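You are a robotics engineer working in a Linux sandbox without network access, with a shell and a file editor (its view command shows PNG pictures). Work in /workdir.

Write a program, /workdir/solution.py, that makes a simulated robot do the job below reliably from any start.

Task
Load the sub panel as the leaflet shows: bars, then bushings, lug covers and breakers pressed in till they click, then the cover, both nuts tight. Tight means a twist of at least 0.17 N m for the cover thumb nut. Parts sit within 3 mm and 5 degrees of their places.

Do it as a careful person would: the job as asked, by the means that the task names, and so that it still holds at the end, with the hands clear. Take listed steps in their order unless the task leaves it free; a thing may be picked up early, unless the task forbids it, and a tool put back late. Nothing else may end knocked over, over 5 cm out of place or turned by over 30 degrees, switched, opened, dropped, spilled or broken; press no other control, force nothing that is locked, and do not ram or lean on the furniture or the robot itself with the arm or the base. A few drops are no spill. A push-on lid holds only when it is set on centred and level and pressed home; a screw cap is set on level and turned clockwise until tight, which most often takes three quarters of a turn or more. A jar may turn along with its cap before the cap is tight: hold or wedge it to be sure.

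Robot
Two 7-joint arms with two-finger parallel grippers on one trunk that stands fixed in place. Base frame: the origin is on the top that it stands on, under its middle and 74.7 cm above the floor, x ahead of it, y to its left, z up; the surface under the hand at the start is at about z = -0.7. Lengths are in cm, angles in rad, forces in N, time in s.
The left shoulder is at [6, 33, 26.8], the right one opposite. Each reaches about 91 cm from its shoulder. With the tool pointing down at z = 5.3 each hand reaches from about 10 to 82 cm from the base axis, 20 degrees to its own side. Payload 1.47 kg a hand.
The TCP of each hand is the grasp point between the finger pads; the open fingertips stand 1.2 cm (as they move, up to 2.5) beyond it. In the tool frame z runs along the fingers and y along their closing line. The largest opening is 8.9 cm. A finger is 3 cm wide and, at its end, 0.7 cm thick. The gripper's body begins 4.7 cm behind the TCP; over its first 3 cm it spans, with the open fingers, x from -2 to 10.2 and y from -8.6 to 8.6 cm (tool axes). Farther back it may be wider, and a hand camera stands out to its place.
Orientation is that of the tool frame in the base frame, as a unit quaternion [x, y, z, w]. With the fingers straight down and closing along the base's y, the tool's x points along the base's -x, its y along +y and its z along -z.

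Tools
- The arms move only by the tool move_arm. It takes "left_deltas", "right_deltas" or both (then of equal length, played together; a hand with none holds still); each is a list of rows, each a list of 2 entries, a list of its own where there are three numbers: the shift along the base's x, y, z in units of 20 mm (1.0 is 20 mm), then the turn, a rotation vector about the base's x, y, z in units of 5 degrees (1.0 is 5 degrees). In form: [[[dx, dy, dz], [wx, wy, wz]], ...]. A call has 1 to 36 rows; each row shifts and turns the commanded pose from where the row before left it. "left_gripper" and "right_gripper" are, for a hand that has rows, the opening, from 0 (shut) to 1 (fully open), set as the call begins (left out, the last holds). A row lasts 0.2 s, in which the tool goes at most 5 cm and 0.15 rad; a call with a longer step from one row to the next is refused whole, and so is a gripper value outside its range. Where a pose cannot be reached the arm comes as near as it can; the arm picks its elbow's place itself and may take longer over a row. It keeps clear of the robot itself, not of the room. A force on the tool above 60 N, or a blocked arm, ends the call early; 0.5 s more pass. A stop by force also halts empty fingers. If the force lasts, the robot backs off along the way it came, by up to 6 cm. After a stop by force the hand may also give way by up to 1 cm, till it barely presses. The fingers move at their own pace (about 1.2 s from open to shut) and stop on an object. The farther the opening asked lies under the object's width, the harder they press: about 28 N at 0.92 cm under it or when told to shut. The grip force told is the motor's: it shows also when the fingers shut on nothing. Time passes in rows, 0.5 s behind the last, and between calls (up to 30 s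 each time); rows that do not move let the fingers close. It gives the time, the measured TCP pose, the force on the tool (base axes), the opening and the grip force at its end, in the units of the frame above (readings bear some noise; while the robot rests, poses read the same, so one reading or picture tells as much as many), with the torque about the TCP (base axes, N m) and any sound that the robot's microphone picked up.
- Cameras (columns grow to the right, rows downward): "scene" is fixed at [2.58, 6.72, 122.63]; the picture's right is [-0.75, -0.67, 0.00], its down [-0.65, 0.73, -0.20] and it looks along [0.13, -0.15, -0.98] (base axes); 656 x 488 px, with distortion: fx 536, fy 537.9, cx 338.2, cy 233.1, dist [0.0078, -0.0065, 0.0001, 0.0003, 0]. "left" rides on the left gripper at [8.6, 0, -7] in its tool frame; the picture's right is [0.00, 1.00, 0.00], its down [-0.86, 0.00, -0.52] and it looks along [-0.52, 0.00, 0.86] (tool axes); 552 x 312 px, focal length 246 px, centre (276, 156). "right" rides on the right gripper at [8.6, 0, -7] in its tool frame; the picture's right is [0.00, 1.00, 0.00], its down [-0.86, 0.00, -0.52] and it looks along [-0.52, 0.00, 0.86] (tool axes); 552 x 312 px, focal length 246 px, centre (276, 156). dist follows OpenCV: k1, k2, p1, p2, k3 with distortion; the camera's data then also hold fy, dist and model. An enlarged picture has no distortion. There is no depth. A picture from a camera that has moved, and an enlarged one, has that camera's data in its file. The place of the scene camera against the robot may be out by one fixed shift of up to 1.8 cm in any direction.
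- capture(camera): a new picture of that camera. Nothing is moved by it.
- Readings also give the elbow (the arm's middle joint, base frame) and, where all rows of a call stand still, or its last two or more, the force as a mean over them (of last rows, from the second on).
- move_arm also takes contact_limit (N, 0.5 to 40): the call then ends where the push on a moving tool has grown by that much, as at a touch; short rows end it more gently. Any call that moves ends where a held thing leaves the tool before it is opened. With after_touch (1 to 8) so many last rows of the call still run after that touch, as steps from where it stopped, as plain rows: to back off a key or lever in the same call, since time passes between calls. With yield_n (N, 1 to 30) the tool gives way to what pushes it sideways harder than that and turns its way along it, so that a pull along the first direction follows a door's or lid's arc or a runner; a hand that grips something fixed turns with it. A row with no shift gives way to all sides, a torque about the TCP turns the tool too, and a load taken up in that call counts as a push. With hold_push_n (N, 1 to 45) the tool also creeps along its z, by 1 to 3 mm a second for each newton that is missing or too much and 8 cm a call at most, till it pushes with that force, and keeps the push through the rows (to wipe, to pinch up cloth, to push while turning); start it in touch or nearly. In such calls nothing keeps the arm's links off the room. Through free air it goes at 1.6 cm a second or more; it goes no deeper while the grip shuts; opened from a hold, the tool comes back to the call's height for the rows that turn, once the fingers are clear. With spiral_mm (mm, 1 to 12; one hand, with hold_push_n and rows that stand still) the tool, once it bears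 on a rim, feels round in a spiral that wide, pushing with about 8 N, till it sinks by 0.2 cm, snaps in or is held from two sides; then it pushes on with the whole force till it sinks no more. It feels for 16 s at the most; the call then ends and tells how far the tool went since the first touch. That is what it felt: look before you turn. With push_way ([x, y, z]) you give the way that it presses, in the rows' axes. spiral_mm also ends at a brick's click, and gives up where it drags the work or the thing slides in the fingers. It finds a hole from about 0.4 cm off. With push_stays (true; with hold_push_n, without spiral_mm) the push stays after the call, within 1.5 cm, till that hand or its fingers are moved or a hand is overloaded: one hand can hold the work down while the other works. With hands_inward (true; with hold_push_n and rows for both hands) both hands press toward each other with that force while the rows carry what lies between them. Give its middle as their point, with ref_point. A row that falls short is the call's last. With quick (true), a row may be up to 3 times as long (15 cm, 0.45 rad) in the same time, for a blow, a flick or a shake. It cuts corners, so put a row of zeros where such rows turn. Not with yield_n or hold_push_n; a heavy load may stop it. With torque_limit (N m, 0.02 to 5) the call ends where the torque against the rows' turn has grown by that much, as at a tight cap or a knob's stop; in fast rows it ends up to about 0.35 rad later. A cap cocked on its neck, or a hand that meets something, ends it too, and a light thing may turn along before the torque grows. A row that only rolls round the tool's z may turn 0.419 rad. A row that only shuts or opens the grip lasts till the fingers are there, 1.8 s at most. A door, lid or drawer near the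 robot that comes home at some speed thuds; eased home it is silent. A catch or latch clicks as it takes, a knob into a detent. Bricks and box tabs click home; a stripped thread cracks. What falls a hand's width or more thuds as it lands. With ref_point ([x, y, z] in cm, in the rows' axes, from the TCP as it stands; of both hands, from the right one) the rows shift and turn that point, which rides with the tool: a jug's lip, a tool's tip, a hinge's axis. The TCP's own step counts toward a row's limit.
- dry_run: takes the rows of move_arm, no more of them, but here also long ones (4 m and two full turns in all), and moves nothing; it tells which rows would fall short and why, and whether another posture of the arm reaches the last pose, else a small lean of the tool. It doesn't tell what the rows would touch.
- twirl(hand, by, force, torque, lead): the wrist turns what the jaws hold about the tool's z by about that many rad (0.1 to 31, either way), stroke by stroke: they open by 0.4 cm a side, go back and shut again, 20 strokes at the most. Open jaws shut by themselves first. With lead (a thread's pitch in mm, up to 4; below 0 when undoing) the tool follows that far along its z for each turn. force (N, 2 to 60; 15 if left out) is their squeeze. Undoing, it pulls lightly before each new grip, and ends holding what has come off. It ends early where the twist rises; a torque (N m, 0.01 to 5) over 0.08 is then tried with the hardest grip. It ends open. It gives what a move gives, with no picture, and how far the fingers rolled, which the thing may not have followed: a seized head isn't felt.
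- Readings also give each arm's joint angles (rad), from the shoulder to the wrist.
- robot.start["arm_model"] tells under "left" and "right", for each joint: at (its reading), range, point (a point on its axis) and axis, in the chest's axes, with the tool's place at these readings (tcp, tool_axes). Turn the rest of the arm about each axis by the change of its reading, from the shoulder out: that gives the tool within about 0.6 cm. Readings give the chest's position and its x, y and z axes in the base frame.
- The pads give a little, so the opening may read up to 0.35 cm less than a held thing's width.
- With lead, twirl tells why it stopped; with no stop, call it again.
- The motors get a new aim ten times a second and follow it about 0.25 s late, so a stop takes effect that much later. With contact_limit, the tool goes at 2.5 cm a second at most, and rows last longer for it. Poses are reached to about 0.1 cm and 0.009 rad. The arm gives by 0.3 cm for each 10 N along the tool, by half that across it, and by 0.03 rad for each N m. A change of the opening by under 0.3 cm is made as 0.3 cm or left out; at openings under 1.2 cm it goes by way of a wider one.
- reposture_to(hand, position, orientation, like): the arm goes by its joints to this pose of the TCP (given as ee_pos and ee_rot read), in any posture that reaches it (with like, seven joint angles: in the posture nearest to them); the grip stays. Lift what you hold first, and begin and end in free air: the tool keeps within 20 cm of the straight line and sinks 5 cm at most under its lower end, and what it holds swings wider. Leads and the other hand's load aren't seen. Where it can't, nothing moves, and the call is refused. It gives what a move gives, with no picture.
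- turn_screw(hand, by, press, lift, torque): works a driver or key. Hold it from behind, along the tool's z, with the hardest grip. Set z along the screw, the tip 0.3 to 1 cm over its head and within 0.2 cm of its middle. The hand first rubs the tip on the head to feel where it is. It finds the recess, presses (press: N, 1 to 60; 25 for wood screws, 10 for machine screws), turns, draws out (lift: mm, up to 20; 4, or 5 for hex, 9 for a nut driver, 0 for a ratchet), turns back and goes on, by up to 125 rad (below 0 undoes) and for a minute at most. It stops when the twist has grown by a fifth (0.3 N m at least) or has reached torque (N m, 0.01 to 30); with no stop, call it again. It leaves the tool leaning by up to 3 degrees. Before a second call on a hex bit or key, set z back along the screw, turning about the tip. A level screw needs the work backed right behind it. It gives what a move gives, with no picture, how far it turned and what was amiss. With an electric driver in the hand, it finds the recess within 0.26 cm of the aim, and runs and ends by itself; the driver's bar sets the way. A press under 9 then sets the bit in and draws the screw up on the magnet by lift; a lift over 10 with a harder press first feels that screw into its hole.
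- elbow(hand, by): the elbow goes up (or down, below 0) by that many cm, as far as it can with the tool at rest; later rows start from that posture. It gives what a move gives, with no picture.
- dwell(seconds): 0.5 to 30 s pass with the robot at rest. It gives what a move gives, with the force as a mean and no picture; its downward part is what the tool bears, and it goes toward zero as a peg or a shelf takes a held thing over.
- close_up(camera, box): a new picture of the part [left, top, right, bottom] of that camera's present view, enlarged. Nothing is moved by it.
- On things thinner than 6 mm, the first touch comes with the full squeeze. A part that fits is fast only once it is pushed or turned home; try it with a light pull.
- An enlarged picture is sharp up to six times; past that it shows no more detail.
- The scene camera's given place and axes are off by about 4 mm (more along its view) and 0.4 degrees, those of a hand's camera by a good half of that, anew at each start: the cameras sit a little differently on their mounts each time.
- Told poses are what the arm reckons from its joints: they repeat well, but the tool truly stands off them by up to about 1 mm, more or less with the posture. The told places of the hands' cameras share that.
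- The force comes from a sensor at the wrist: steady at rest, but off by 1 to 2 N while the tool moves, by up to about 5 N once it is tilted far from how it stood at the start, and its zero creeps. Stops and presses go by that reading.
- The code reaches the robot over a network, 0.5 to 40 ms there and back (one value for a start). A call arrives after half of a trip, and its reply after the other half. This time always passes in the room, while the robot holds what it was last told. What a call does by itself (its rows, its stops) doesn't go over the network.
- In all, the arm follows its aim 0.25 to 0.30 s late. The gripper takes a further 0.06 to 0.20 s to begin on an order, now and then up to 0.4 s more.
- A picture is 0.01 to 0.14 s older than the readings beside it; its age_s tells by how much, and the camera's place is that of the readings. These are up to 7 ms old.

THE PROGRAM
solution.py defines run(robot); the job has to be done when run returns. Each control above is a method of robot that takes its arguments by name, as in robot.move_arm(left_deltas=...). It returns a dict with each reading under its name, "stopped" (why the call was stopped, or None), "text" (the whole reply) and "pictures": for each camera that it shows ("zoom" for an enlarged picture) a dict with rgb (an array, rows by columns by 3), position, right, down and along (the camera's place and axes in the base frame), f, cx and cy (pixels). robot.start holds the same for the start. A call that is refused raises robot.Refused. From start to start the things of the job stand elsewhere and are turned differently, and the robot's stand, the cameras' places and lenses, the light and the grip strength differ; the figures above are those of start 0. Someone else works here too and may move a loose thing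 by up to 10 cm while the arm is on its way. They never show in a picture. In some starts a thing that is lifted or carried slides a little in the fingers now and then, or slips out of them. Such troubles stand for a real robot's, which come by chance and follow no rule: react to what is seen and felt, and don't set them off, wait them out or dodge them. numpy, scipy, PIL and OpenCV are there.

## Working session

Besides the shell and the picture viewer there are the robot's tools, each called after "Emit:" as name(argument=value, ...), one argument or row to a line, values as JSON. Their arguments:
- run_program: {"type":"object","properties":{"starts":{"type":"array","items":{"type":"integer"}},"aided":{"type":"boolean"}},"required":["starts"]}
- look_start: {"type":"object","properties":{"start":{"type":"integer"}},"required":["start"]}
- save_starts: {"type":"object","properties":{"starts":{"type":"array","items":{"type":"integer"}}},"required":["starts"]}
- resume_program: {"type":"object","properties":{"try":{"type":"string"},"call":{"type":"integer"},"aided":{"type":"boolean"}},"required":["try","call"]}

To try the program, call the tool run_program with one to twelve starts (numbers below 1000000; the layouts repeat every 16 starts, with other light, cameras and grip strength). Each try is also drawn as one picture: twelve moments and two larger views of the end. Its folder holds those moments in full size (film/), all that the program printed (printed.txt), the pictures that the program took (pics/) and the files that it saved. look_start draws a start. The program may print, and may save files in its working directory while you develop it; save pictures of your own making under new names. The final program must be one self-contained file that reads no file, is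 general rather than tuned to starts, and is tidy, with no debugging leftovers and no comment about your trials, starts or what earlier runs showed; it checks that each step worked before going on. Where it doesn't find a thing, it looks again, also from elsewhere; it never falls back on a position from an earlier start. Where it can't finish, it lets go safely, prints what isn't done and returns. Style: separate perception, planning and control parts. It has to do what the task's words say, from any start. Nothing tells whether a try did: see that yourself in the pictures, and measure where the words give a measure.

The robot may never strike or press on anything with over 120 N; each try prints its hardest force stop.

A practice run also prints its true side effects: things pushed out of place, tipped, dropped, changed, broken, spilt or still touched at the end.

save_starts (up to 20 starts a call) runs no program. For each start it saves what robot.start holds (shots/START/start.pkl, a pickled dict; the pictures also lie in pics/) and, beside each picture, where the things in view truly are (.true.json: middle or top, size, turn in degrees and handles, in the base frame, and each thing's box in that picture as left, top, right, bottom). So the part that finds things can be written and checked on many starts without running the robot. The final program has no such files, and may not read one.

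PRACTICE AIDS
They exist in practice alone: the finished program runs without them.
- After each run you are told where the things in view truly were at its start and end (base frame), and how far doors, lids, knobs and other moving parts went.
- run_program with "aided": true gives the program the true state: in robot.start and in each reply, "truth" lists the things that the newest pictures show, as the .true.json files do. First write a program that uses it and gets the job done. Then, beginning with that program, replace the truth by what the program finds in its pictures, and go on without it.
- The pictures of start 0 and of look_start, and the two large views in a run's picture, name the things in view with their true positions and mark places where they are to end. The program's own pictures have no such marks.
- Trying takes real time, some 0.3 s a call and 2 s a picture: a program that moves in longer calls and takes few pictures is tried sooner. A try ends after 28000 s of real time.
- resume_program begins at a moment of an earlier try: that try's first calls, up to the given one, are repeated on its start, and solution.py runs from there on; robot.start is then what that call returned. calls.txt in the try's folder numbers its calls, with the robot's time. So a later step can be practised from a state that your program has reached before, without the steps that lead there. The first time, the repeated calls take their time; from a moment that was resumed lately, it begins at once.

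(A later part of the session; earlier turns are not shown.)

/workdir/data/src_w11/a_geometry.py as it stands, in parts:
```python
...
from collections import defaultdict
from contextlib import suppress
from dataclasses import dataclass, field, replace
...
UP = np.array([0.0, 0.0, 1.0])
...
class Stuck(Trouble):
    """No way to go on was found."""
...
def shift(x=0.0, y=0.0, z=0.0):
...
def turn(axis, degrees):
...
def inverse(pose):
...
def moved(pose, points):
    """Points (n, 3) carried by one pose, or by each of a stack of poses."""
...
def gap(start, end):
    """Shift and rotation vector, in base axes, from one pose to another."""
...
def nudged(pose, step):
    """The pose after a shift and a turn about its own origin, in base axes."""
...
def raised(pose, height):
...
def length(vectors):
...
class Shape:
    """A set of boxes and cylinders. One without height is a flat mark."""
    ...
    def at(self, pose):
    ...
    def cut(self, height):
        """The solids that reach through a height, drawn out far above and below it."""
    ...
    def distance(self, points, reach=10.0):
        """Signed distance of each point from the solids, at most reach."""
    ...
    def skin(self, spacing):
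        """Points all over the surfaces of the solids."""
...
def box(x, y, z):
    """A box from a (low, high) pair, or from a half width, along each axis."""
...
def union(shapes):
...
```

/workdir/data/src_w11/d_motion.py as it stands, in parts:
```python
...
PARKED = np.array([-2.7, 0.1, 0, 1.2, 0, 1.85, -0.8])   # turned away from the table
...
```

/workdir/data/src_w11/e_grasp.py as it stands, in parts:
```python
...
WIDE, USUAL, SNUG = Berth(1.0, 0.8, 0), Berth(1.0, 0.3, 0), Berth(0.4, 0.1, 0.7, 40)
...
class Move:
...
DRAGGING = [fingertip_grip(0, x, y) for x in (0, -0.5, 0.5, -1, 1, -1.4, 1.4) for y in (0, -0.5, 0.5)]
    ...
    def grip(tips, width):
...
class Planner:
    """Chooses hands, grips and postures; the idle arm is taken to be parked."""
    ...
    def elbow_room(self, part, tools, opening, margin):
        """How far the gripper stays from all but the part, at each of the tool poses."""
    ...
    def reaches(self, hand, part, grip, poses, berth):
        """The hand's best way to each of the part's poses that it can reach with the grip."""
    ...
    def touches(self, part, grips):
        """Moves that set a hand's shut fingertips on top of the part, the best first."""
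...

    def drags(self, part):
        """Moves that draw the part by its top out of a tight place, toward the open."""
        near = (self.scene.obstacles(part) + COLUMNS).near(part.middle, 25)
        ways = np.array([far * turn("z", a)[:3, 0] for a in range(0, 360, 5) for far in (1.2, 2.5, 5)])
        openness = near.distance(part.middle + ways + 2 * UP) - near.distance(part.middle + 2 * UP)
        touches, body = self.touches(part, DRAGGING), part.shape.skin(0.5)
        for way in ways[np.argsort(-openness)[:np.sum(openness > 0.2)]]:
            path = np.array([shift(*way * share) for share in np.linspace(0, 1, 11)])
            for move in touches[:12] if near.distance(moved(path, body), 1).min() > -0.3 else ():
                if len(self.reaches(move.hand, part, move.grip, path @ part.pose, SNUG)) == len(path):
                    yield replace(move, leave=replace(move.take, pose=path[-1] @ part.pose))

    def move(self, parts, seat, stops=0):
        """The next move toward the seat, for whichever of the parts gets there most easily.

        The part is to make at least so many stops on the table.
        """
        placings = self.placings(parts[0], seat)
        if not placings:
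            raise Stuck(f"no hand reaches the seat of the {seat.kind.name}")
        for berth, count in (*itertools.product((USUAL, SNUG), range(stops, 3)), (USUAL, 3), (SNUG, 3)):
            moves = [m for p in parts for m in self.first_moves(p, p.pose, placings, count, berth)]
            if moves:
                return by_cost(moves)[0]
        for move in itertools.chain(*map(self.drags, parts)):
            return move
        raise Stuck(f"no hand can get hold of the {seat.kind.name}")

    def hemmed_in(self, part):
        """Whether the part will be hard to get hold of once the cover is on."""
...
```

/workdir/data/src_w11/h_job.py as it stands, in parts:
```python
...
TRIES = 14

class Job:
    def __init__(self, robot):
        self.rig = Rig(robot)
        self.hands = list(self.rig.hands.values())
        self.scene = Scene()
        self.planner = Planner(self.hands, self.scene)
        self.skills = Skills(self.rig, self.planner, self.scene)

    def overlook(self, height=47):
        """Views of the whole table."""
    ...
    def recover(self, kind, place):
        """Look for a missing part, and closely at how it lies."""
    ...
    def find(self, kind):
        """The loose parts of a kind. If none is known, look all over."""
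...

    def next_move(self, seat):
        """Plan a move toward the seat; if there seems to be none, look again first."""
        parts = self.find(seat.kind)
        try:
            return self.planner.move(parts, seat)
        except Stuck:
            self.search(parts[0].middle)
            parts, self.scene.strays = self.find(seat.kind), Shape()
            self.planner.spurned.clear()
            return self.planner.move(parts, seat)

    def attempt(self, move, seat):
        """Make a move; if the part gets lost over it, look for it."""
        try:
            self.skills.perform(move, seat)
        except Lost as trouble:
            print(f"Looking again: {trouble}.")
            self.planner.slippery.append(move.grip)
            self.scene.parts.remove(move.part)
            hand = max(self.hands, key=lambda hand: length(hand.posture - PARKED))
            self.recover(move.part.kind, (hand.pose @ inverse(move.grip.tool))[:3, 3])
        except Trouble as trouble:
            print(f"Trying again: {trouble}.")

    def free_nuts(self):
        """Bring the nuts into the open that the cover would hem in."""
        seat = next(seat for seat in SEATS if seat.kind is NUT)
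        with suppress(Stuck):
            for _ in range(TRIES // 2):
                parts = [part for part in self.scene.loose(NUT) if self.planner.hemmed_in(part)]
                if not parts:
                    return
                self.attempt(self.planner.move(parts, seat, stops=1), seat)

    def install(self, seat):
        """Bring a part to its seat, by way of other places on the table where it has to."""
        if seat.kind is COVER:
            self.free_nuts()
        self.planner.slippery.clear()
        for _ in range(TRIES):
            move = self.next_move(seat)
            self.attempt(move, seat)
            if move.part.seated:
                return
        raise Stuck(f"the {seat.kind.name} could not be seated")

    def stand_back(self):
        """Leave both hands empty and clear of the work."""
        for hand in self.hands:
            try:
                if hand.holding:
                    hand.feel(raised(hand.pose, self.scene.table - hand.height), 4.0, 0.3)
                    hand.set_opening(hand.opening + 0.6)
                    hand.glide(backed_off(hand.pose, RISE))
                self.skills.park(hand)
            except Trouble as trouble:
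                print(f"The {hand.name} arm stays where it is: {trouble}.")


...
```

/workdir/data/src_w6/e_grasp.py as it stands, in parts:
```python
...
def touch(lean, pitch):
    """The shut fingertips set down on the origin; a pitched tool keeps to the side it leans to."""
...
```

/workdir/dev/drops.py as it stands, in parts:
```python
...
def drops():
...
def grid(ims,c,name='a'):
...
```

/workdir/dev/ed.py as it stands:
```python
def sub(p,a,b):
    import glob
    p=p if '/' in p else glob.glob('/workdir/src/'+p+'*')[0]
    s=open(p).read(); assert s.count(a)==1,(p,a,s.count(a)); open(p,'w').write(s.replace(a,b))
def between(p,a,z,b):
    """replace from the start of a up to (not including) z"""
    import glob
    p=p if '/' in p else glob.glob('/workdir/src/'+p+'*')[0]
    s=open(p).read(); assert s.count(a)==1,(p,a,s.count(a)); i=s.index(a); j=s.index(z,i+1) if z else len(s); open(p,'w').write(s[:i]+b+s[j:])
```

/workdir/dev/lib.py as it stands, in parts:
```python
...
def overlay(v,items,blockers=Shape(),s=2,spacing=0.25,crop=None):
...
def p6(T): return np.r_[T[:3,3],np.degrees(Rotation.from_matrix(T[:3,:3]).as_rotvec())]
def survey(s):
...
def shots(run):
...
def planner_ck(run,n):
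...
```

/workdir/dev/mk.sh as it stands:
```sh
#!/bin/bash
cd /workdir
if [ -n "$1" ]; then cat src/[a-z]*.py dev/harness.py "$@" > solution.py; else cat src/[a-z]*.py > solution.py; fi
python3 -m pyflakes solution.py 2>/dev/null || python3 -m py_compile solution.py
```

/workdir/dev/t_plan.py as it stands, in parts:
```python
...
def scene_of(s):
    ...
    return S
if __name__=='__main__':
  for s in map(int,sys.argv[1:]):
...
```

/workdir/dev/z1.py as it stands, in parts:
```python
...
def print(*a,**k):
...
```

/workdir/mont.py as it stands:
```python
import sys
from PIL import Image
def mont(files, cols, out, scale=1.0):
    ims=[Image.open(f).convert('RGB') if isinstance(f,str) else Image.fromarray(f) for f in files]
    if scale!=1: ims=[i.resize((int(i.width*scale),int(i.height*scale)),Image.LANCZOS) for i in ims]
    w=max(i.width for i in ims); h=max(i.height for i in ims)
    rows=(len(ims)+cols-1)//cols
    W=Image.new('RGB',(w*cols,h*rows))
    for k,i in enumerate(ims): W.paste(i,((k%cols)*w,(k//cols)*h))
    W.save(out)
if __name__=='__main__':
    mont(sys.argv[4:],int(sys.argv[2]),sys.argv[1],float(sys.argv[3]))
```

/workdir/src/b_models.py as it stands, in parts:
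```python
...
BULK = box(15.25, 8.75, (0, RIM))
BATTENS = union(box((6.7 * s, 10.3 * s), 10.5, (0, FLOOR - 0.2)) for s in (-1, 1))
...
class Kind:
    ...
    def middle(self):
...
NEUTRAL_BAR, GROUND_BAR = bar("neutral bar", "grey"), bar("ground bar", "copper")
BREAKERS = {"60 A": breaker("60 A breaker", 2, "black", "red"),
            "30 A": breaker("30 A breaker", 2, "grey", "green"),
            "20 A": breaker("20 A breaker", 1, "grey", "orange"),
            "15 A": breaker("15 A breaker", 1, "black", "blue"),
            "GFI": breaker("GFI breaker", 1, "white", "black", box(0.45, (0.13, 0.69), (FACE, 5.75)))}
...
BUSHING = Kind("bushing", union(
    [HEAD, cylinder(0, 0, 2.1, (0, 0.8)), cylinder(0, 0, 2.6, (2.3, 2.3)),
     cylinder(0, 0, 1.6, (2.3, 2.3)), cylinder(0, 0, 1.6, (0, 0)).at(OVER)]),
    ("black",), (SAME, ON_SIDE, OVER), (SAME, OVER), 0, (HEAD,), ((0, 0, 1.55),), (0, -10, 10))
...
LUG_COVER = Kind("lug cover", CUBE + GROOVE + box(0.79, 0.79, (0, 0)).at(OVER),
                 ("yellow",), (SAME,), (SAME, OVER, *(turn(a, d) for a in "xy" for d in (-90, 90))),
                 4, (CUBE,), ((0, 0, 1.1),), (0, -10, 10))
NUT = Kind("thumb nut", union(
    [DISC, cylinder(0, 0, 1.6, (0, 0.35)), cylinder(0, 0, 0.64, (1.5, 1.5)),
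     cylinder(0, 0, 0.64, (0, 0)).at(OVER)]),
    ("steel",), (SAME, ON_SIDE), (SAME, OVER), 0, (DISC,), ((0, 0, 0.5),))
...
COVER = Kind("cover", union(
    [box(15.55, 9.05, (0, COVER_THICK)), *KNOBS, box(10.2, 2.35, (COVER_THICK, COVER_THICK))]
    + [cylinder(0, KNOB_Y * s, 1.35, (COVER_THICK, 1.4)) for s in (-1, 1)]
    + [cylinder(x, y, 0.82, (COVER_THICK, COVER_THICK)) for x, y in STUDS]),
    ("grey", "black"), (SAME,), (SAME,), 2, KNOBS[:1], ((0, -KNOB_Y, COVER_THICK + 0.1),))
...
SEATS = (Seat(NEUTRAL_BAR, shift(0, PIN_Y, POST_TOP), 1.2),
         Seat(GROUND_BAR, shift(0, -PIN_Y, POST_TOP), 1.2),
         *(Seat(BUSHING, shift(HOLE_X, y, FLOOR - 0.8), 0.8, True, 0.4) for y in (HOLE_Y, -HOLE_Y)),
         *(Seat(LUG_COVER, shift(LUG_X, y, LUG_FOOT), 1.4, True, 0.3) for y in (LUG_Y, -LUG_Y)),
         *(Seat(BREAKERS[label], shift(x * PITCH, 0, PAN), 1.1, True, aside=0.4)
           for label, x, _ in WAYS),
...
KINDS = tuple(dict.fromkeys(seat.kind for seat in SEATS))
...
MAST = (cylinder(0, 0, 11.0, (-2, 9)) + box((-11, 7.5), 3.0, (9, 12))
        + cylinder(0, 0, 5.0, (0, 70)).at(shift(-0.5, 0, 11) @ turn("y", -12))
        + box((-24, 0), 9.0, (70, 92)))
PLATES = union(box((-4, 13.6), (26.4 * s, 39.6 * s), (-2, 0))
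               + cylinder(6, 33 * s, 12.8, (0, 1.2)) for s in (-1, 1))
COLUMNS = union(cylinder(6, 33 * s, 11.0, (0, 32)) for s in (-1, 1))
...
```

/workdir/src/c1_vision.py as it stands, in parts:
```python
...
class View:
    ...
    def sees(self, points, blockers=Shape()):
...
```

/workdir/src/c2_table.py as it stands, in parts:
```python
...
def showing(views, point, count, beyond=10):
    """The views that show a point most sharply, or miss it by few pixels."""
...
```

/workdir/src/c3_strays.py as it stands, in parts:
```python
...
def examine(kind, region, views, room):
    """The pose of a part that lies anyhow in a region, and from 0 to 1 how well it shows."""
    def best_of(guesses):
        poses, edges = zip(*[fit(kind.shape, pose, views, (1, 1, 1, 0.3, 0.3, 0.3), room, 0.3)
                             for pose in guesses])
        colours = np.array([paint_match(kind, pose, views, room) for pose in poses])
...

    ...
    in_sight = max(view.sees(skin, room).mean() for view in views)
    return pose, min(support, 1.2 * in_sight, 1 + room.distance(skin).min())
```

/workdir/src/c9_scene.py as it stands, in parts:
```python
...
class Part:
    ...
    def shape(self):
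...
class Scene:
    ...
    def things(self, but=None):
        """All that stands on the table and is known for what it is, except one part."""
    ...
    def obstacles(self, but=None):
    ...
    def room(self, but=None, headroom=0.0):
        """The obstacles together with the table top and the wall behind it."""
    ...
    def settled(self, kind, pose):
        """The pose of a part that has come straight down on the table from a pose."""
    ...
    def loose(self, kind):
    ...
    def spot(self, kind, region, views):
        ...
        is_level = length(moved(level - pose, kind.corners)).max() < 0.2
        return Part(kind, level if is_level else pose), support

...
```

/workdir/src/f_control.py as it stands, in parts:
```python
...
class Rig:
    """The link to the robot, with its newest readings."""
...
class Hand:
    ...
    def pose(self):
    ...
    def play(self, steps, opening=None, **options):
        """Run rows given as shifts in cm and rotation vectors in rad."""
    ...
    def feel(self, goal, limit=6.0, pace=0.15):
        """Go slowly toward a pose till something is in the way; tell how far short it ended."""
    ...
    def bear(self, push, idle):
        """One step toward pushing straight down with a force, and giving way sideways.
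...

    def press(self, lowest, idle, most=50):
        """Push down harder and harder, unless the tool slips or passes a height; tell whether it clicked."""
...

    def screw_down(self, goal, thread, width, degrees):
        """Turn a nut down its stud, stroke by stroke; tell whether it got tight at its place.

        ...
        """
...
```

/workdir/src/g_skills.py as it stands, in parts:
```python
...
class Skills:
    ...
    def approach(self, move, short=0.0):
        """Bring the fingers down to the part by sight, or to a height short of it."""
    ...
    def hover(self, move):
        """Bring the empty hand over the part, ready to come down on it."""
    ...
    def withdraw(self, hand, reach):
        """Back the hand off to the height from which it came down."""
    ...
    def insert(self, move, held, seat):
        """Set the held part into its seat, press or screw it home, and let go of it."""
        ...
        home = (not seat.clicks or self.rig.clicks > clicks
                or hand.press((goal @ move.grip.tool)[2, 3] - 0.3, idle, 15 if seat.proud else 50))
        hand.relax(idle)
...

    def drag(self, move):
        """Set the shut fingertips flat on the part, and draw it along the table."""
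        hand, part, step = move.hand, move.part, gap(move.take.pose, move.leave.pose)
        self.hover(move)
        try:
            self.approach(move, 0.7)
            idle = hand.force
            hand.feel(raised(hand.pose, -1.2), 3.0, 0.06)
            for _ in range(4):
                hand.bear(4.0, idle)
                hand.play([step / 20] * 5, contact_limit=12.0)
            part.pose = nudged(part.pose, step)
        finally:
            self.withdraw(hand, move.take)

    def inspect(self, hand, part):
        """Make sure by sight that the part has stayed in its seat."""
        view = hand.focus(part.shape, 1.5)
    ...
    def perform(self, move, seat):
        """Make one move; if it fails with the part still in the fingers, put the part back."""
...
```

```bash
cd /workdir && python3 - <<'E'
import sys; sys.path.insert(0,'dev')
from ed import *
between('f_','    def press(self','    def screw_down','''    def press(self, lowest, idle, most=49):
        """Push down harder and harder while the tool is above a height; tell whether something clicked."""
        clicks, load = self.rig.clicks, 0.0
        for _ in range(20):
            load = self.bear(min(load + 8, most + 4), idle)[2]
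            if self.rig.clicks > clicks or self.rig.reading["stopped"] or load > most or self.height < lowest:
                break
        return self.rig.clicks > clicks

''')
sub('g_',"15 if seat.proud else 50","15 if seat.proud else 49")
between('h_','    def next_move','    def attempt','''    def next_move(self, seat):
        """Plan a move toward the seat. If there seems to be none, look again, and at last trust to touch."""
        scene = self.scene
        for trusting in (False, True):
            parts = self.find(seat.kind)
            with suppress(Stuck):
                return self.planner.move(parts, seat)
            self.planner.spurned.clear()
            for part in parts:
                scene.parts.remove(part)
                self.recover(part.kind, part.middle)
                if trusting:
                    scene.strays = scene.strays[length(scene.strays.poses[:, :3, 3] - part.middle) > 15]
        return self.planner.move(self.find(seat.kind), seat)

''')
between('h_','    def attempt','    def stand_back','''    def attempt(self, move, seat):
        """Make a move; if the part gets lost over it, look for it."""
        try:
            self.skills.perform(move, seat)
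        except Lost as trouble:
            print(f"Looking again: {trouble}.")
            self.planner.slippery.append(move.grip)
            self.scene.parts.remove(move.part)
            hand = max(self.hands, key=lambda hand: length(hand.posture - PARKED))
            self.recover(move.part.kind, (hand.pose @ inverse(move.grip.tool))[:3, 3])

    def free_nuts(self):
        """Bring the nuts into the open that the cover would hem in."""
        seat = next(seat for seat in SEATS if seat.kind is NUT)
        with suppress(Stuck):
            for _ in range(TRIES):
                parts = [part for part in self.scene.loose(NUT) if self.planner.hemmed_in(part)]
                if not parts:
                    return
                with second_chance():
                    self.attempt(self.planner.move(parts, seat, stops=1), seat)

    def install(self, seat):
        """Bring a part to its seat, by way of other places on the table where it has to."""
        if seat.kind is COVER:
            self.free_nuts()
        self.planner.slippery.clear()
        for _ in range(TRIES):
            with second_chance():
                move = self.next_move(seat)
                self.attempt(move, seat)
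                if move.part.seated:
                    return
        raise Stuck(f"the {seat.kind.name} could not be seated")

''')
sub('h_','''class Job:
''','''@contextmanager
def second_chance():
    """Report a trouble and go on, unless there is no way on."""
    try:
        yield
    except Stuck:
        raise
    except Trouble as trouble:
        print(f"Trying again: {trouble}.")


class Job:
''')
sub('a_',"from contextlib import suppress","from contextlib import contextmanager, suppress")
E
dev/mk.sh dev/z1.py; (OMP_NUM_THREADS=1 timeout 560 python3 dev/t_ex.py 1 a & OMP_NUM_THREADS=1 timeout 560 python3 dev/t_ex.py 1 b; wait) 2>&1 | sed -E 's/^([0-9]+) .*(OK |BAD).*sup ([-0-9.]+).*/\1 \2\3/' | sort -n | tr '\n' ';'; ls runs/047_start34 runs/046_start18 | tr '\n' ' '; tail -12 runs/047_start34/trace.txt | cut -c1-200
```

```text
0 OK 0.85;1 OK 0.83;2 OK 0.64;3 OK 0.68;4 OK 0.66;5 OK 0.77;6 OK 0.80;7 OK 0.71;8 OK 0.71;9 OK 0.76;10 OK 0.81;11 OK 0.62;12 OK 0.86;13 OK 0.74;14 OK 0.67;15 OK 0.83;16 OK 0.78;17 OK 0.78;18 OK 0.27;19 OK 0.78;20 OK 0.65;21 OK 0.86;22 OK 0.68;23 OK 0.72;24 OK 0.77;25 OK 0.81;26 OK 0.80;28 OK 0.62;31 OK 0.78;32 OK 0.83;33 OK 0.84;34 OK 0.81;35 OK 0.65;36 OK 0.75;37 OK 0.78;runs/046_start18: calls.txt film film.png pics printed.txt solution.py trace.txt  runs/047_start34: calls.txt ck_125.pkl ck_155.pkl ck_200.pkl ck_268.pkl ck_333.pkl ck_364.pkl ck_385.pkl ck_407.pkl ck_429.pkl ck_452.pkl ck_475.pkl ck_495.pkl ck_518.pkl ck_538.pkl ck_560.pkl ck_582.pkl ck_602.pkl end.png film film.png log.txt pics printed.txt rv_125.pkl rv_333.pkl shots.pkl solution.py trace.txt bushing right to [12 14]up-1 from [12.0 14.0 0.6] up-1.0 w2.9 tilt0 cost11 c518 t924
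  seen [0.03 0.03 -0.02] [-0 -0 0] s149  [0.00 -0.00 -0.01]0.78 [-0.02 0.02 0.05]0.79 [0.01 0.03 0.00]0.69
bushing right to [12 14]up-1 from [12.0 14.0 0.6] up-1.0 w2.9 tilt0 cost11 c538 t961
  seen [0.05 0.03 -0.03] [-0 -0 -0] s153  [0.01 0.04 0.00]0.76 [-0.01 0.02 0.02]0.73 [0.06 0.02 0.00]0.70
bushing right to [12 14]up-1 from [12.0 14.0 0.6] up-1.0 w2.9 tilt0 cost11 c560 t1001
  seen [-0.03 0.01 -0.03] [-0 -0 -0] s157  [0.01 0.02 -0.01]0.79 [-0.03 0.02 0.07]0.78 [0.01 0.04 -0.00]0.66
bushing right to [12 14]up-1 from [12.0 14.0 0.6] up-1.0 w2.9 tilt0 cost11 c582 t1041
  seen [0.08 -0.01 -0.02] [-0 -0 0] s161  [0.01 0.02 0.00]0.80 [-0.01 0.00 0.01]0.77 [0.00 0.01 0.00]0.73
bushing right to [12 14]up-1 from [12.0 14.0 0.6] up-1.0 w2.9 tilt0 cost11 c602 t1079
  seen [0.03 0.01 -0.04] [0 -0 -0] s165  [-0.01 0.01 0.03]0.78 [-0.01 0.01 0.02]0.76 [0.03 0.06 0.00]0.71
** Stopped, because the bushing could not be seated. Not fitted: bushing, lug cover, lug cover, 60 A breaker, 20 A breaker, 15 A breaker, 30 A breaker, GFI breaker, 15 A breaker, cover, thumb nut, thu
end c644 t1139 sim893
```

```bash
cd /workdir && cat > dev/r.py <<'E'
from drops import *
D=drops(); d=D[18]; S=d['S']; P=load('data/droppose18.pkl'); S.strays=Shape(); skin=NUT.shape.at(P).skin(0.5); room=S.room()
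print(moved(inverse(S.panel),P[None,:3,3]),[v.sees(skin,room).mean() for v in d['close']],room.distance(skin).min())
S,rig,pl=planner_ck('047_start34',125)
print(p6(S.panel),[(p.kind.name,p.middle) for p in S.parts if p.kind is NUT])
V=shots('047_start34'); p=[p for p in S.parts if p.kind is NUT and p.middle[0]<25][0]
vs=[v for v in showing(V,p.middle,30) if v.sees(p.middle[None],S.things(p)+COLUMNS)[0]]
ims=[overlay(v,[(NUT.shape,p.pose)],S.things(p),1,0.3) for v in vs[:3]]
grid(ims,3)
E
python3 dev/r.py
```

```text
[[-27.392  -0.72    1.306]] [np.float64(0.6530612244897959), np.float64(0.6530612244897959), np.float64(0.5867346938775511), np.float64(0.5408163265306123)] -0.7332094
[ 29.058  15.052  -0.542   0.      0.    -86.198] [('thumb nut', array([24.831, 33.122,  0.312])), ('thumb nut', array([18.136, 26.664,  0.243]))]
```

View /workdir/pics/a.png

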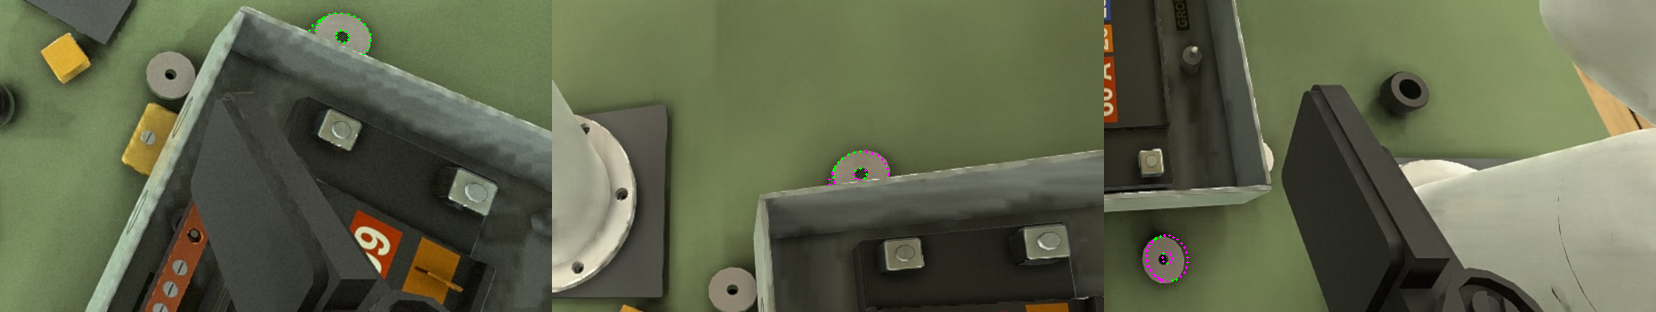

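```bash
cd /workdir && python3 - <<'E'
import sys; sys.path.insert(0,'dev')
from ed import *
sub('c3',"return pose, min(support, 1.2 * in_sight, 1 + room.distance(skin).min())","return pose, min(support, 1.2 * in_sight)")
sub('c9',"        return Part(kind, level if is_level else pose), support","        sunk = self.table - moved(pose, kind.corners)[:, 2].min()\n        return Part(kind, level if is_level else pose), min(support, 1 - sunk)")
between('e_','    def drags(self','    def move(self','''    def drags(self, part):
        """Moves that draw the part by its top out of a tight place, toward the open; the hand may turn."""
        near = (self.scene.obstacles(part) + COLUMNS).near(part.middle, 25)
        ways = np.array([far * turn("z", a)[:3, 0] for a in range(0, 360, 10) for far in (1.2, 2, 3, 5)])
        shares, body = np.linspace(0, 1, 11)[:, None], part.shape.skin(0.5)
        gains = sum(near.distance(part.middle + ways + z * UP) - near.distance(part.middle + z * UP)
                    for z in (0, 2)) / 2
        steps = np.array([(*way, 0, 0, yaw) for gain, *way in sorted(zip(gains, *ways.T), reverse=True)
                          if gain > 0.2 and near.distance(body + (shares * way)[:, None], 1).min() > -0.3
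                          for yaw in (0, -0.25, 0.25, -0.5, 0.5)])
        found = []
        for move in self.touches(part, DRAGGING)[:12] if len(steps) else ():
            tool = part.pose @ move.grip.tool
            ends = np.flatnonzero(self.elbow_room(part, nudged(tool, steps), 0, 0.3) > 0.3)
            paths = ((k, nudged(tool, shares * steps[k]) @ inverse(move.grip.tool)) for k in ends)
            found += itertools.islice(
                ((k, replace(move, leave=replace(move.take, pose=path[-1]))) for k, path in paths
                 if len(self.reaches(move.hand, part, move.grip, path, SNUG)) == len(path)), 1)
        return [move for _, move in sorted(found, key=lambda option: option[0])]

''')
between('g_','    def drag(self','    def inspect','''    def drag(self, move):
        """Set the shut fingertips flat on the part, and draw it along the table."""
        hand, part = move.hand, move.part
        step = gap(move.take.pose @ move.grip.tool, move.leave.pose @ move.grip.tool)
        self.hover(move)
        try:
            self.approach(move, 0.7)
            idle = hand.force
            hand.feel(raised(hand.pose, -1.2), 3.0, 0.06)
            for _ in range(4):
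                hand.bear(4.0, idle)
                hand.play([step / 20] * 5, contact_limit=12.0)
            part.pose = move.leave.pose
        finally:
            self.withdraw(hand, move.take)

''')
E
cat > dev/r.py <<'E'
from lib import *
S,rig,pl=planner_ck('047_start34',125)
for seat in SEATS[:-3]:
    p=S.loose(seat.kind)[0]; p.pose=S.panel@seat.pose; p.seated=True
p=min(S.loose(NUT),key=lambda p:p.middle[0])
for i in range(5):
    t0=time.time(); m=pl.move([p],SEATS[-1],1)
    print(m.hand.name,m.grip.width,p6(inverse(S.panel)@m.leave.pose),p6(inverse(S.panel)@m.take.pose@m.grip.tool),gap(m.take.pose,m.leave.pose)[5],'%.0f'%(time.time()-t0),flush=True); p.pose=m.leave.pose
    if m.grip.width: break
E
python3 dev/r.py
```

```text
right 0 [ -7.969 -13.521   0.036  -0.     -0.     63.711] [-11.81  -11.529   3.963 127.279 127.279   0.   ] -0.5 25
right 2.64 [27.188  1.142  0.    -0.    -0.    56.198] [  -7.978  -13.602    3.024  116.268 -129.786    7.621] -0.48018525407691 5
```

```bash
cd /workdir && cat > dev/r.py <<'E'
from t_plan import *
R_=defaultdict(list)
for s in range(16,32):
    S=scene_of(s); print(s,'panel',p6(S.panel)[[0,1,5]].round(0),'cover',S.loose(COVER)[0].middle.round(0),end='; ')
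    for p in S.parts:
        sk=p.shape.skin(0.5); sk[:,2]=S.table+1
        R_[p.kind.size].append([BULK.at(S.panel).distance(sk,30).min(),BATTENS.at(S.panel).distance(sk,30).min(),PLATES.cut(-1).distance(sk,30).min(),MAST.distance(sk,30).min(),S.fixtures.distance(sk-(0,0,0.5),30).min(),union(q.shape for q in S.parts if q is not p).distance(sk,30).min(),p.middle[0],-p.middle[0],p.middle[1]-S.panel[1,3],S.panel[1,3]-p.middle[1]])
print()
for k,v in R_.items(): print([q.name for q in KINDS if q.size==k][0],np.min(v,0).round(1),np.percentile(v,15,axis=0).round(0))
E
python3 dev/r.py
cat > dev/x.py <<'E'

def _run(robot):
    job=Job(robot)
    try:
        job.survey()
        for p in list(job.scene.parts):
            if p.kind not in (NUT,COVER): pass
        for seat in SEATS[2:6]+SEATS[-3:]: job.install(seat)
        print('done')
    except Trouble as e: print('FAILED',e)
    job.stand_back()
E
dev/mk.sh dev/z1.py dev/x.py
```

```text
16 panel [ 29.  -3. -90.] cover [46. 40.  2.]; 17 panel [ 29.  -8. -94.] cover [39. 33.  2.]; 18 panel [ 29.  15. -86.] cover [45. 56.  2.]; 19 panel [ 29.  25. -93.] cover [34. 73.  1.]; 20 panel [ 32.   0. -89.] cover [31. 45.  2.]; 21 panel [ 31.  14. -93.] cover [48. 58.  2.]; 22 panel [ 30. -15. -93.] cover [45. 22.  2.]; 23 panel [ 32.  -1. -84.] cover [39. 41.  2.]; 24 panel [ 27. -24. -93.] cover [20. 13.  3.]; 25 panel [ 26.  13. -84.] cover [37. 56.  2.]; 26 panel [ 31.   2. -95.] cover [40. 34.  2.]; 27 panel [ 28. -17. -94.] cover [26. 16.  2.]; 28 panel [ 30.  -7. -96.] cover [48. 37.  2.]; 29 panel [ 30. -24. -92.] cover [37. 16.  1.]; 30 panel [ 29.  13. -95.] cover [27. 56.  2.]; 31 panel [ 26.  19. -84.] cover [20. 66.  2.]; 
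neutral bar [ -0.4   0.6   0.6   9.    2.    2.    1.1 -60.3 -49.7   9.9] [  5.   8.  17.  30.   5.   3.  32. -56. -42.  19.]
cover [  8.3  13.1  -0.3   0.9   3.1   2.2  19.7 -48.1  32.8 -47.4] [  9.  14.   4.  21.   6.   4.  26. -46.  37. -45.]
60 A breaker [  0.5   0.5  -1.1   2.6   2.3   2.    2.4 -57.8 -47.3  -8.2] [  2.   2.   5.  14.   8.   4.  15. -42. -32.   2.]
20 A breaker [  0.9   0.2   0.1   3.1   3.4   2.1   1.2 -61.8 -49.8  -1.2] [  4.   6.   7.   9.  10.   4.  12. -45. -44.  11.]
bushing [  1.1   0.    1.    7.1   3.1   2.2   6.5 -54.2  -8.9 -27.9] [  2.   2.   7.  10.  12.   3.  12. -43.   4. -23.]
lug cover [  0.    0.    0.7   4.1   3.9   2.5  10.3 -50.5 -16.8 -27.1] [  1.   4.  20.  20.   6.   3.  17. -49.  -0. -21.]
thumb nut [ -0.    0.2   0.6  22.2   2.6   2.8  15.5 -57.5 -11.5 -34.1] [  1.   2.  12.  28.   5.   3.  25. -49.   3. -23.]
```

```bash
cd /workdir && cat > dev/t_rand.py <<'E'
from t_plan import *
RANGE={NEUTRAL_BAR.size:(-50,-9),BREAKERS['60 A'].size:(-50,8),BREAKERS['20 A'].size:(-50,4),BUSHING.size:(-15,34),LUG_COVER.size:(-15,34),NUT.size:(-15,34),COVER.size:(31,48)}
def make(seed):
    rng=np.random.default_rng(seed); s=int(rng.integers(16,32)); S=scene_of(s); i=int(rng.integers(len(SEATS))); seat=SEATS[i]; k=seat.kind
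    for q in SEATS[:min(i,12)]:
        for p in S.loose(q.kind)[:1]: p.pose=S.panel@q.pose; p.seated=True
    if not S.loose(k): return None
    part=S.loose(k)[0]; base=shift(*-part.middle[:2])@part.pose; n=0
    for _ in range(5000):
        part.pose=shift(rng.uniform(1,61),S.panel[1,3]+rng.uniform(*RANGE[k.size]))@turn('z',rng.uniform(0,360))@base
        sk=part.shape.skin(0.5); sk[:,2]=S.table+1
        d=np.array([BULK.at(S.panel).distance(sk,30).min(),BATTENS.at(S.panel).distance(sk,30).min(),PLATES.cut(-1).distance(sk,30).min(),MAST.distance(sk,30).min(),S.fixtures.distance(sk-(0,0,0.5),30).min(),union(q.shape for q in S.parts if q is not part and not q.seated).distance(sk,30).min()])
        if (d>(0,0,0,2.5,2,2)).all() and sk[:,0].min()>-6 and sk[:,0].max()<72:
            n+=1
            if (d<(3,1.5,4,6,5,0)).any():
                if k is COVER: S.strays=box(14,7.5,(-3,-0.1)).at(part.pose)
                return s,S,seat,part,d,n
def chain(S,seat,part):
    pl=Planner(list(Rig(R).hands.values()),S); txt=''
    def step(stops):
        nonlocal txt
        m=pl.move([part],seat,stops); txt+=m.hand.name[0]+('D' if not m.grip.width else 'P' if m.then else '')+'%.0f '%(m.cost-m.onward)
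        part.pose=S.settled(part.kind,(m.then or m).leave.pose); return m
    try:
        if part.kind is NUT:
            for _ in range(5):
                if pl.hemmed_in(part): step(1)
            for c in S.loose(COVER): c.pose=S.panel@SEATS[12].pose; c.seated=True
            txt+='| '
        for _ in range(6):
            if step(0).seats: return txt
        return txt+'LOOP FAIL'
    except Trouble as e: return txt+'FAIL '+str(e)[:16]
if __name__=='__main__':
  for seed in (range(int(sys.argv[1]),int(sys.argv[2])) if sys.argv[1]!='l' else map(int,sys.argv[2:])):
    r=make(seed)
    if r is None: continue
    s,S,seat,part,d,n=r; t0=time.time(); at=part.middle[:2].round(0); loc=moved(inverse(S.panel),part.middle[None])[0,:2].round(1)
    print(seed,s,part.kind.name[:7],'n%d'%n,at,loc,d[:5].round(1),chain(S,seat,part),'t%.0f'%(time.time()-t0),flush=True)
E
cp -r src /tmp/srcA; (OMP_NUM_THREADS=1 nohup python3 dev/t_rand.py 0 150 > data/rand_a.txt 2>&1 &) ; (OMP_NUM_THREADS=1 nohup python3 dev/t_rand.py 150 300 > data/rand_b.txt 2>&1 &); sleep 45; cat data/rand_?.txt
```

```text
0 29 30 A br n10 [ 58. -53.] [27.6 29.1] [20.4 21.9 30.  30.   3.5] r5 r6 r9  t10
1 23 20 A br n1 [ 20. -29.] [ 25.7 -14.7] [ 8.1 12.2  2.7 26.3 30. ] l8 l8 l8  t16
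2 29 bushing n2 [ 12. -22.] [ -1.2 -17.5] [ 7.3  7.4  3.  18.2 30. ] l14  t0
3 28 ground  n3 [ 50. -40.] [29.9 23.9] [17.6 21.5 29.6 30.   2.7] r11  t0
4 27 thumb n n4 [ 41. -26.] [ 7.6 13.1] [ 3.   1.3 26.  30.  11.9] | l11  t16
5 26 cover n1 [49. 41.] [-41.2  15.6] [ 8.9 13.7 26.7 30.   3.9] l10  t1
150 24 neutral n8 [ 13. -46.] [ 22.6 -12.6] [ 1.3  5.8  1.9 30.  30. ] r21  t0
151 27 20 A br n2 [ 42. -18.] [ 0.3 14.1] [ 1.5  2.4 26.2 30.   9.1] r9 r9  t2
152 26 bushing n2 [12.  4.] [ -1.1 -19.1] [ 8.9  8.8 20.7  5.4 30. ] r10  t0
153 27 thumb n n1 [ 51. -14.] [-5.1 22.7] [12.7 11.  30.  30.   2.4] | l11  t15
154 20 15 A br n12 [13. -8.] [  8.2 -19.1] [ 6.8  5.  14.9  5.4 30. ] l8 l7  t2
155 17 lug cov n1 [51. -5.] [-4.4 22. ] [11.8 10.2 30.  30.   2.1] l8  t0
156 31 bushing n1 [49.  5.] [16.7 21.2] [11.1 11.  30.  30.   3.3] l7  t1
157 16 bushing n3 [22. 16.] [-19.4  -6.4] [ 2.7  7.7 11.7 20.4 30. ] r13  t0
158 22 thumb n n3 [  5. -10.] [ -3.8 -25.2] [15.1 13.6 15.5  4.  30. ] | l8  t0
159 30 cover n3 [28. 48.] [-35.1  -4.4] [ 8.  12.   0.7 30.  15.1] l13  t1
160 16 15 A br n6 [ 20. -23.] [20.1 -8.8] [ 0.2  4.8  4.  21.  29.3] l13 l8 l9  t12
```

Emit:
run_program(
  starts=[50,66,69],
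  aided=true,
)

```text
start 50: the program ran to its end; ended at 3892 s after 2224 calls; force stops 0; side effects: none; picture: runs/054_start50/film.png
truly, at the start (base frame, cm): silver neutral bar middle [57.1, -22.1, 0.2], turned -88.0 degrees; copper ground bar middle [47.2, -0.1, 0.2], turned -93.0 degrees; gray panel cover middle [44.9, 56.2, 2.1], turned -17.0 degrees; black double breaker middle [32.3, -23.5, 1.9], turned -50.0 degrees; gray single breaker middle [29.6, -8.7, 0.7], turned -44.0 degrees; black single breaker middle [19.4, -30.7, 0.7], turned -153.0 degrees; gray double breaker middle [44.3, 23.3, 1.9], turned -5.0 degrees; white single breaker middle [12.5, -9.1, 0.7], turned -81.0 degrees; black single breaker middle [49.3, -19.5, 0.7], turned 97.0 degrees; black cable bushing middle [41.7, 6.1, 0.6], turned -128.0 degrees; yellow lug cover middle [12.5, 24.4, 0.5], turned 66.0 degrees; cover thumb nut middle [18.3, 26.7, 0.2], turned 108.0 degrees; black cable bushing middle [6.5, 21.9, 0.6], turned -42.0 degrees; yellow lug cover middle [45.1, 34.1, 0.5], turned 21.0 degrees; leaflet middle [64.8, 19.4, 12.7], turned -87.0 degrees; panel cover rest middle [41.8, 52.4, 0.1], turned -89.0 degrees
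truly, at the end (base frame, cm): silver neutral bar middle [57.1, -22.1, 0.2], turned -88.0 degrees; copper ground bar middle [47.2, -0.1, 0.2], turned -93.0 degrees; gray panel cover middle [29.1, 15.0, 9.6], turned -86.0 degrees; black double breaker middle [32.3, -23.5, 1.9], turned -50.0 degrees; gray single breaker middle [29.6, -8.7, 0.7], turned -44.0 degrees; black single breaker middle [19.4, -30.7, 0.7], turned -153.0 degrees; gray double breaker middle [44.3, 23.3, 1.9], turned -5.0 degrees; white single breaker middle [12.5, -9.1, 0.7], turned -81.0 degrees; black single breaker middle [49.3, -19.5, 0.7], turned 97.0 degrees; black cable bushing middle [33.0, 2.7, 1.9], turned -21.0 degrees; cover thumb nut middle [18.3, 26.7, 0.2], turned 108.0 degrees; black cable bushing middle [27.0, 2.3, 1.9], turned 88.0 degrees; yellow lug cover middle [30.9, 28.0, 4.4], turned 4.0 degrees; cover thumb nut middle [35.4, 29.1, 9.4], turned -123.0 degrees
Trying again: no clear way for the arm.
Looking again: the thumb nut is not where it was.
Looking again: the thumb nut is not where it was.
Looking again: the thumb nut is not where it was.
Looking again: the thumb nut is not where it was.
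Looking again: the thumb nut is not where it was.
Looking again: the thumb nut is not where it was.
Looking again: the thumb nut is not where it was.
Looking again: the thumb nut is not where it was.
Looking again: the thumb nut is not where it was.
Looking again: the thumb nut is not where it was.
Looking again: the thumb nut is not where it was.
Looking again: the thumb nut is not where it was.
Looking again: the thumb nut is not where it was.
Looking again: the thumb nut is not where it was.
Looking again: the thumb nut is not where it was.
Looking again: the thumb nut is not where it was.
Looking again: the thumb nut is not where it was.
Looking again: the thumb nut is not where it was.
Looking again: the thumb nut is not where it was.
Looking again: the thumb nut is not where it was.
Looking again: the thumb nut is not where it was.
Looking again: the thumb nut is not where it was.
Looking again: the thumb nut is not where it was.
Looking again: the thumb nut is not where it was.
Looking again: the thumb nut is not where it was.
Looking again: the thumb nut is not where it was.
Looking again: the thumb nut is not where it was.
Looking again: the thumb nut is not where it was.
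FAILED the thumb nut could not be seated

start 66: the program ran to its end; ended at 4007 s after 2305 calls; force stops 0; side effects: none; picture: runs/054_start66/film.png
truly, at the start (base frame, cm): silver neutral bar middle [57.1, -22.1, 0.2], turned -88.0 degrees; copper ground bar middle [47.2, -0.1, 0.2], turned -93.0 degrees; gray panel cover middle [44.8, 56.3, 2.1], turned -17.0 degrees; black double breaker middle [32.3, -23.5, 1.9], turned -50.0 degrees; gray single breaker middle [29.6, -8.7, 0.7], turned -44.0 degrees; black single breaker middle [19.5, -30.7, 0.7], turned -153.0 degrees; gray double breaker middle [44.2, 23.3, 1.9], turned -5.0 degrees; white single breaker middle [12.5, -9.1, 0.7], turned -81.0 degrees; black single breaker middle [49.3, -19.5, 0.7], turned 97.0 degrees; black cable bushing middle [41.7, 6.1, 0.6], turned -128.0 degrees; yellow lug cover middle [12.5, 24.4, 0.5], turned 66.0 degrees; cover thumb nut middle [18.3, 26.7, 0.2], turned 108.0 degrees; black cable bushing middle [6.5, 21.9, 0.6], turned -42.0 degrees; yellow lug cover middle [45.1, 34.1, 0.5], turned 21.0 degrees; cover thumb nut middle [24.9, 33.2, 0.2], turned 67.0 degrees; leaflet middle [64.8, 19.4, 12.7], turned -87.0 degrees
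truly, at the end (base frame, cm): silver neutral bar middle [57.1, -22.1, 0.2], turned -88.0 degrees; copper ground bar middle [47.2, -0.1, 0.2], turned -93.0 degrees; gray panel cover middle [29.2, 15.0, 9.6], turned -86.0 degrees; black double breaker middle [32.3, -23.5, 1.9], turned -50.0 degrees; gray single breaker middle [29.6, -8.7, 0.7], turned -44.0 degrees; black single breaker middle [19.5, -30.7, 0.7], turned -153.0 degrees; gray double breaker middle [44.2, 23.3, 1.9], turned -5.0 degrees; white single breaker middle [12.5, -9.1, 0.7], turned -81.0 degrees; black single breaker middle [49.3, -19.5, 0.7], turned 97.0 degrees; black cable bushing middle [33.0, 2.7, 1.9], turned -6.0 degrees; cover thumb nut middle [18.3, 26.7, 0.2], turned 108.0 degrees; black cable bushing middle [27.0, 2.3, 1.9], turned 90.0 degrees; yellow lug cover middle [30.9, 28.0, 4.4], turned 4.0 degrees; cover thumb nut middle [35.4, 29.1, 9.4], turned 96.0 degrees
Looking again: the thumb nut is not where it was.
Looking again: the thumb nut is not where it was.
Looking again: the thumb nut is not where it was.
Looking again: the thumb nut is not where it was.
Looking again: the thumb nut is not where it was.
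Looking again: the thumb nut is not where it was.
Looking again: the thumb nut is not where it was.
Looking again: the thumb nut is not where it was.
Looking again: the thumb nut is not where it was.
Looking again: the thumb nut is not where it was.
Looking again: the thumb nut is not where it was.
Looking again: the thumb nut is not where it was.
Looking again: the thumb nut is not where it was.
Looking again: the thumb nut is not where it was.
Looking again: the thumb nut could not be lifted.
Looking again: the thumb nut is not where it was.
Looking again: the thumb nut is not where it was.
Looking again: the thumb nut is not where it was.
Looking again: the thumb nut is not where it was.
Looking again: the thumb nut is not where it was.
Looking again: the thumb nut is not where it was.
Looking again: the thumb nut is not where it was.
Looking again: the thumb nut is not where it was.
Looking again: the thumb nut is not where it was.
Looking again: the thumb nut is not where it was.
Looking again: the thumb nut is not where it was.
Looking again: the thumb nut is not where it was.
Looking again: the thumb nut is not where it was.
Looking again: the thumb nut is not where it was.
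FAILED the thumb nut could not be seated

start 69: the program ran to its end; ended at 1207 s after 786 calls; force stops 0; side effects: none; picture: runs/054_start69/film.png
truly, at the start (base frame, cm): silver neutral bar middle [36.3, -20.5, -0.1], turned 9.0 degrees; copper ground bar middle [55.8, -14.8, -0.1], turned 165.0 degrees; gray panel cover middle [48.1, 57.6, 1.8], turned 11.0 degrees; black double breaker middle [34.4, -8.5, 1.6], turned -26.0 degrees; gray single breaker middle [6.3, -10.6, 0.4], turned -147.0 degrees; black single breaker middle [18.8, -6.2, 0.4], turned 21.0 degrees; gray double breaker middle [23.3, -17.9, 1.6], turned -142.0 degrees; white single breaker middle [51.7, -26.1, 0.4], turned 105.0 degrees; black single breaker middle [20.2, -34.0, 0.4], turned -162.0 degrees; black cable bushing middle [43.4, 17.3, 0.3], turned -51.0 degrees; yellow lug cover middle [10.5, 15.0, 0.2], turned 12.0 degrees; cover thumb nut middle [15.5, 29.2, -0.1], turned -15.0 degrees; black cable bushing middle [38.4, 31.4, 0.3], turned -89.0 degrees; yellow lug cover middle [50.3, 29.5, 0.2], turned 146.0 degrees; cover thumb nut middle [42.5, 25.0, -0.1], turned -24.0 degrees; leaflet middle [66.4, 16.5, 12.4], turned -90.0 degrees
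truly, at the end (base frame, cm): silver neutral bar middle [36.3, -20.5, -0.1], turned 9.0 degrees; copper ground bar middle [55.8, -14.8, -0.1], turned 165.0 degrees; gray panel cover middle [30.9, 13.9, 9.3], turned 87.0 degrees; black double breaker middle [34.4, -8.5, 1.6], turned -26.0 degrees; gray single breaker middle [6.3, -10.6, 0.4], turned -147.0 degrees; black single breaker middle [18.8, -6.2, 0.4], turned 21.0 degrees; gray double breaker middle [23.3, -17.9, 1.6], turned -142.0 degrees; white single breaker middle [51.7, -26.1, 0.4], turned 105.0 degrees; black single breaker middle [20.2, -34.0, 0.4], turned -162.0 degrees; black cable bushing middle [33.2, 1.2, 1.6], turned 45.0 degrees; cover thumb nut middle [38.6, 27.1, 9.1], turned 25.0 degrees; black cable bushing middle [27.2, 1.5, 1.6], turned -90.0 degrees; yellow lug cover middle [34.0, 26.6, 4.1], turned -3.0 degrees; cover thumb nut middle [23.1, 0.7, 9.1], turned 93.0 degrees
Looking again: the thumb nut could not be lifted.
done
```

```bash
cd /workdir; grep -m2 -B2 -A4 'not where' runs/054_start50/trace.txt | cut -c1-200; grep -B3 -A7 'not be lifted' runs/054_start69/trace.txt | cut -c1-200;  grep -B2 'not be lifted' runs/054_start66/trace.txt | cut -c1-200; wc -l data/rand_?.txt; grep -h FAIL data/rand_?.txt
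```

```text
  shows True [-0.00 0.01 0.00] 0.99 s103 [('[0.1 -0.0 0.1]', 0)]
thumb nut right to [15 22]up1 from [18.1 26.7 0.2] up1.0 w0.0 tilt0 cost22 c366 t598
** Looking again: the thumb nut is not where it was. c370 s105
  search [18.1 26.7 8.4]
  review [18 27] c397 t643 gone [] new ['thumb nut[18.2 26.8 0.3]up1.0'] missing [] strays 5
  spot [18 27 0] [2] c418 s117+4 t682 [18.2 26.8 0.3] tilt0 sup0.74 [('thumb nut', 0)]
thumb nut right to [15 22]up1 from [18.2 26.8 0.3] up1.0 w0.0 tilt0 cost25 c418 t715
** Looking again: the thumb nut is not where it was. c436 s122
  search [18.2 26.7 8.6]
  review [18 27] c462 t780 gone [] new ['thumb nut[18.2 26.8 0.3]up1.0'] missing [] strays 6
  spot [18 27 0] [2] c481 s134+4 t814 [18.2 26.7 0.3] tilt0 sup0.73 [('thumb nut', 0)]
thumb nut right to [15 22]up1 from [18.2 26.7 0.3] up1.0 w0.0 tilt0 cost28 c481 t840
  shows True [0.07 -0.06 -0.00] 0.73 s99 [('[0.2 -0.1 0.0]', 0)]
thumb nut right to [12 18]up1 from [15.5 29.2 -0.0] up1.0 w2.6 tilt15 cost29 c385 t580
  seen [0.01 0.10 0.11] [-0 0 -0] s100  [0.10 0.02 0.10]0.54 [-0.12 -0.03 -0.13]0.40 [0.17 0.06 0.00]0.32
** Looking again: the thumb nut could not be lifted. c402 s104
  search [17.8 29.8 8.2]
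  review [18 30] c426 t630 gone [] new ['thumb nut[18.6 34.1 -0.1]up1.0'] missing [] strays 6
  spot [19 34 -0] [2] c432 s116+2 t648 [18.5 34.1 -0.2] tilt0 sup0.74 [('thumb nut', 0)]
cover left SEAT from [48.1 57.5 1.9] up1.0 w5.3 tilt2 cost11 c432 t654
  seen [0.03 0.01 -0.26] [0 0 0] s118  [0.01 0.01 0.02]0.88 [-0.00 0.01 -0.00]0.87 [0.01 0.16 0.00]0.88
  inhand [-0.03 -0.11 -0.25] [2.3 -0.2 -0.2] 0.84 s122 panel [0.00 0.00 0.00] 0.00
  inhand [0.02 -0.01 0.04] [-0.4 0.3 0.0] 0.87 s124 panel [0.00 0.00 0.00] 0.00
thumb nut left SEAT from [46.0 38.0 0.2] up1.0 w2.6 tilt0 cost8 c1341 t2516
  seen [-0.08 -0.02 0.07] [0 -0 0] s355  [0.01 0.01 -0.02]0.53 [0.00 0.00 -0.01]0.40 [0.04 -0.06 -0.00]0.17
** Looking again: the thumb nut could not be lifted. c1359 s359
  150 data/rand_a.txt
  150 data/rand_b.txt
  300 total
```

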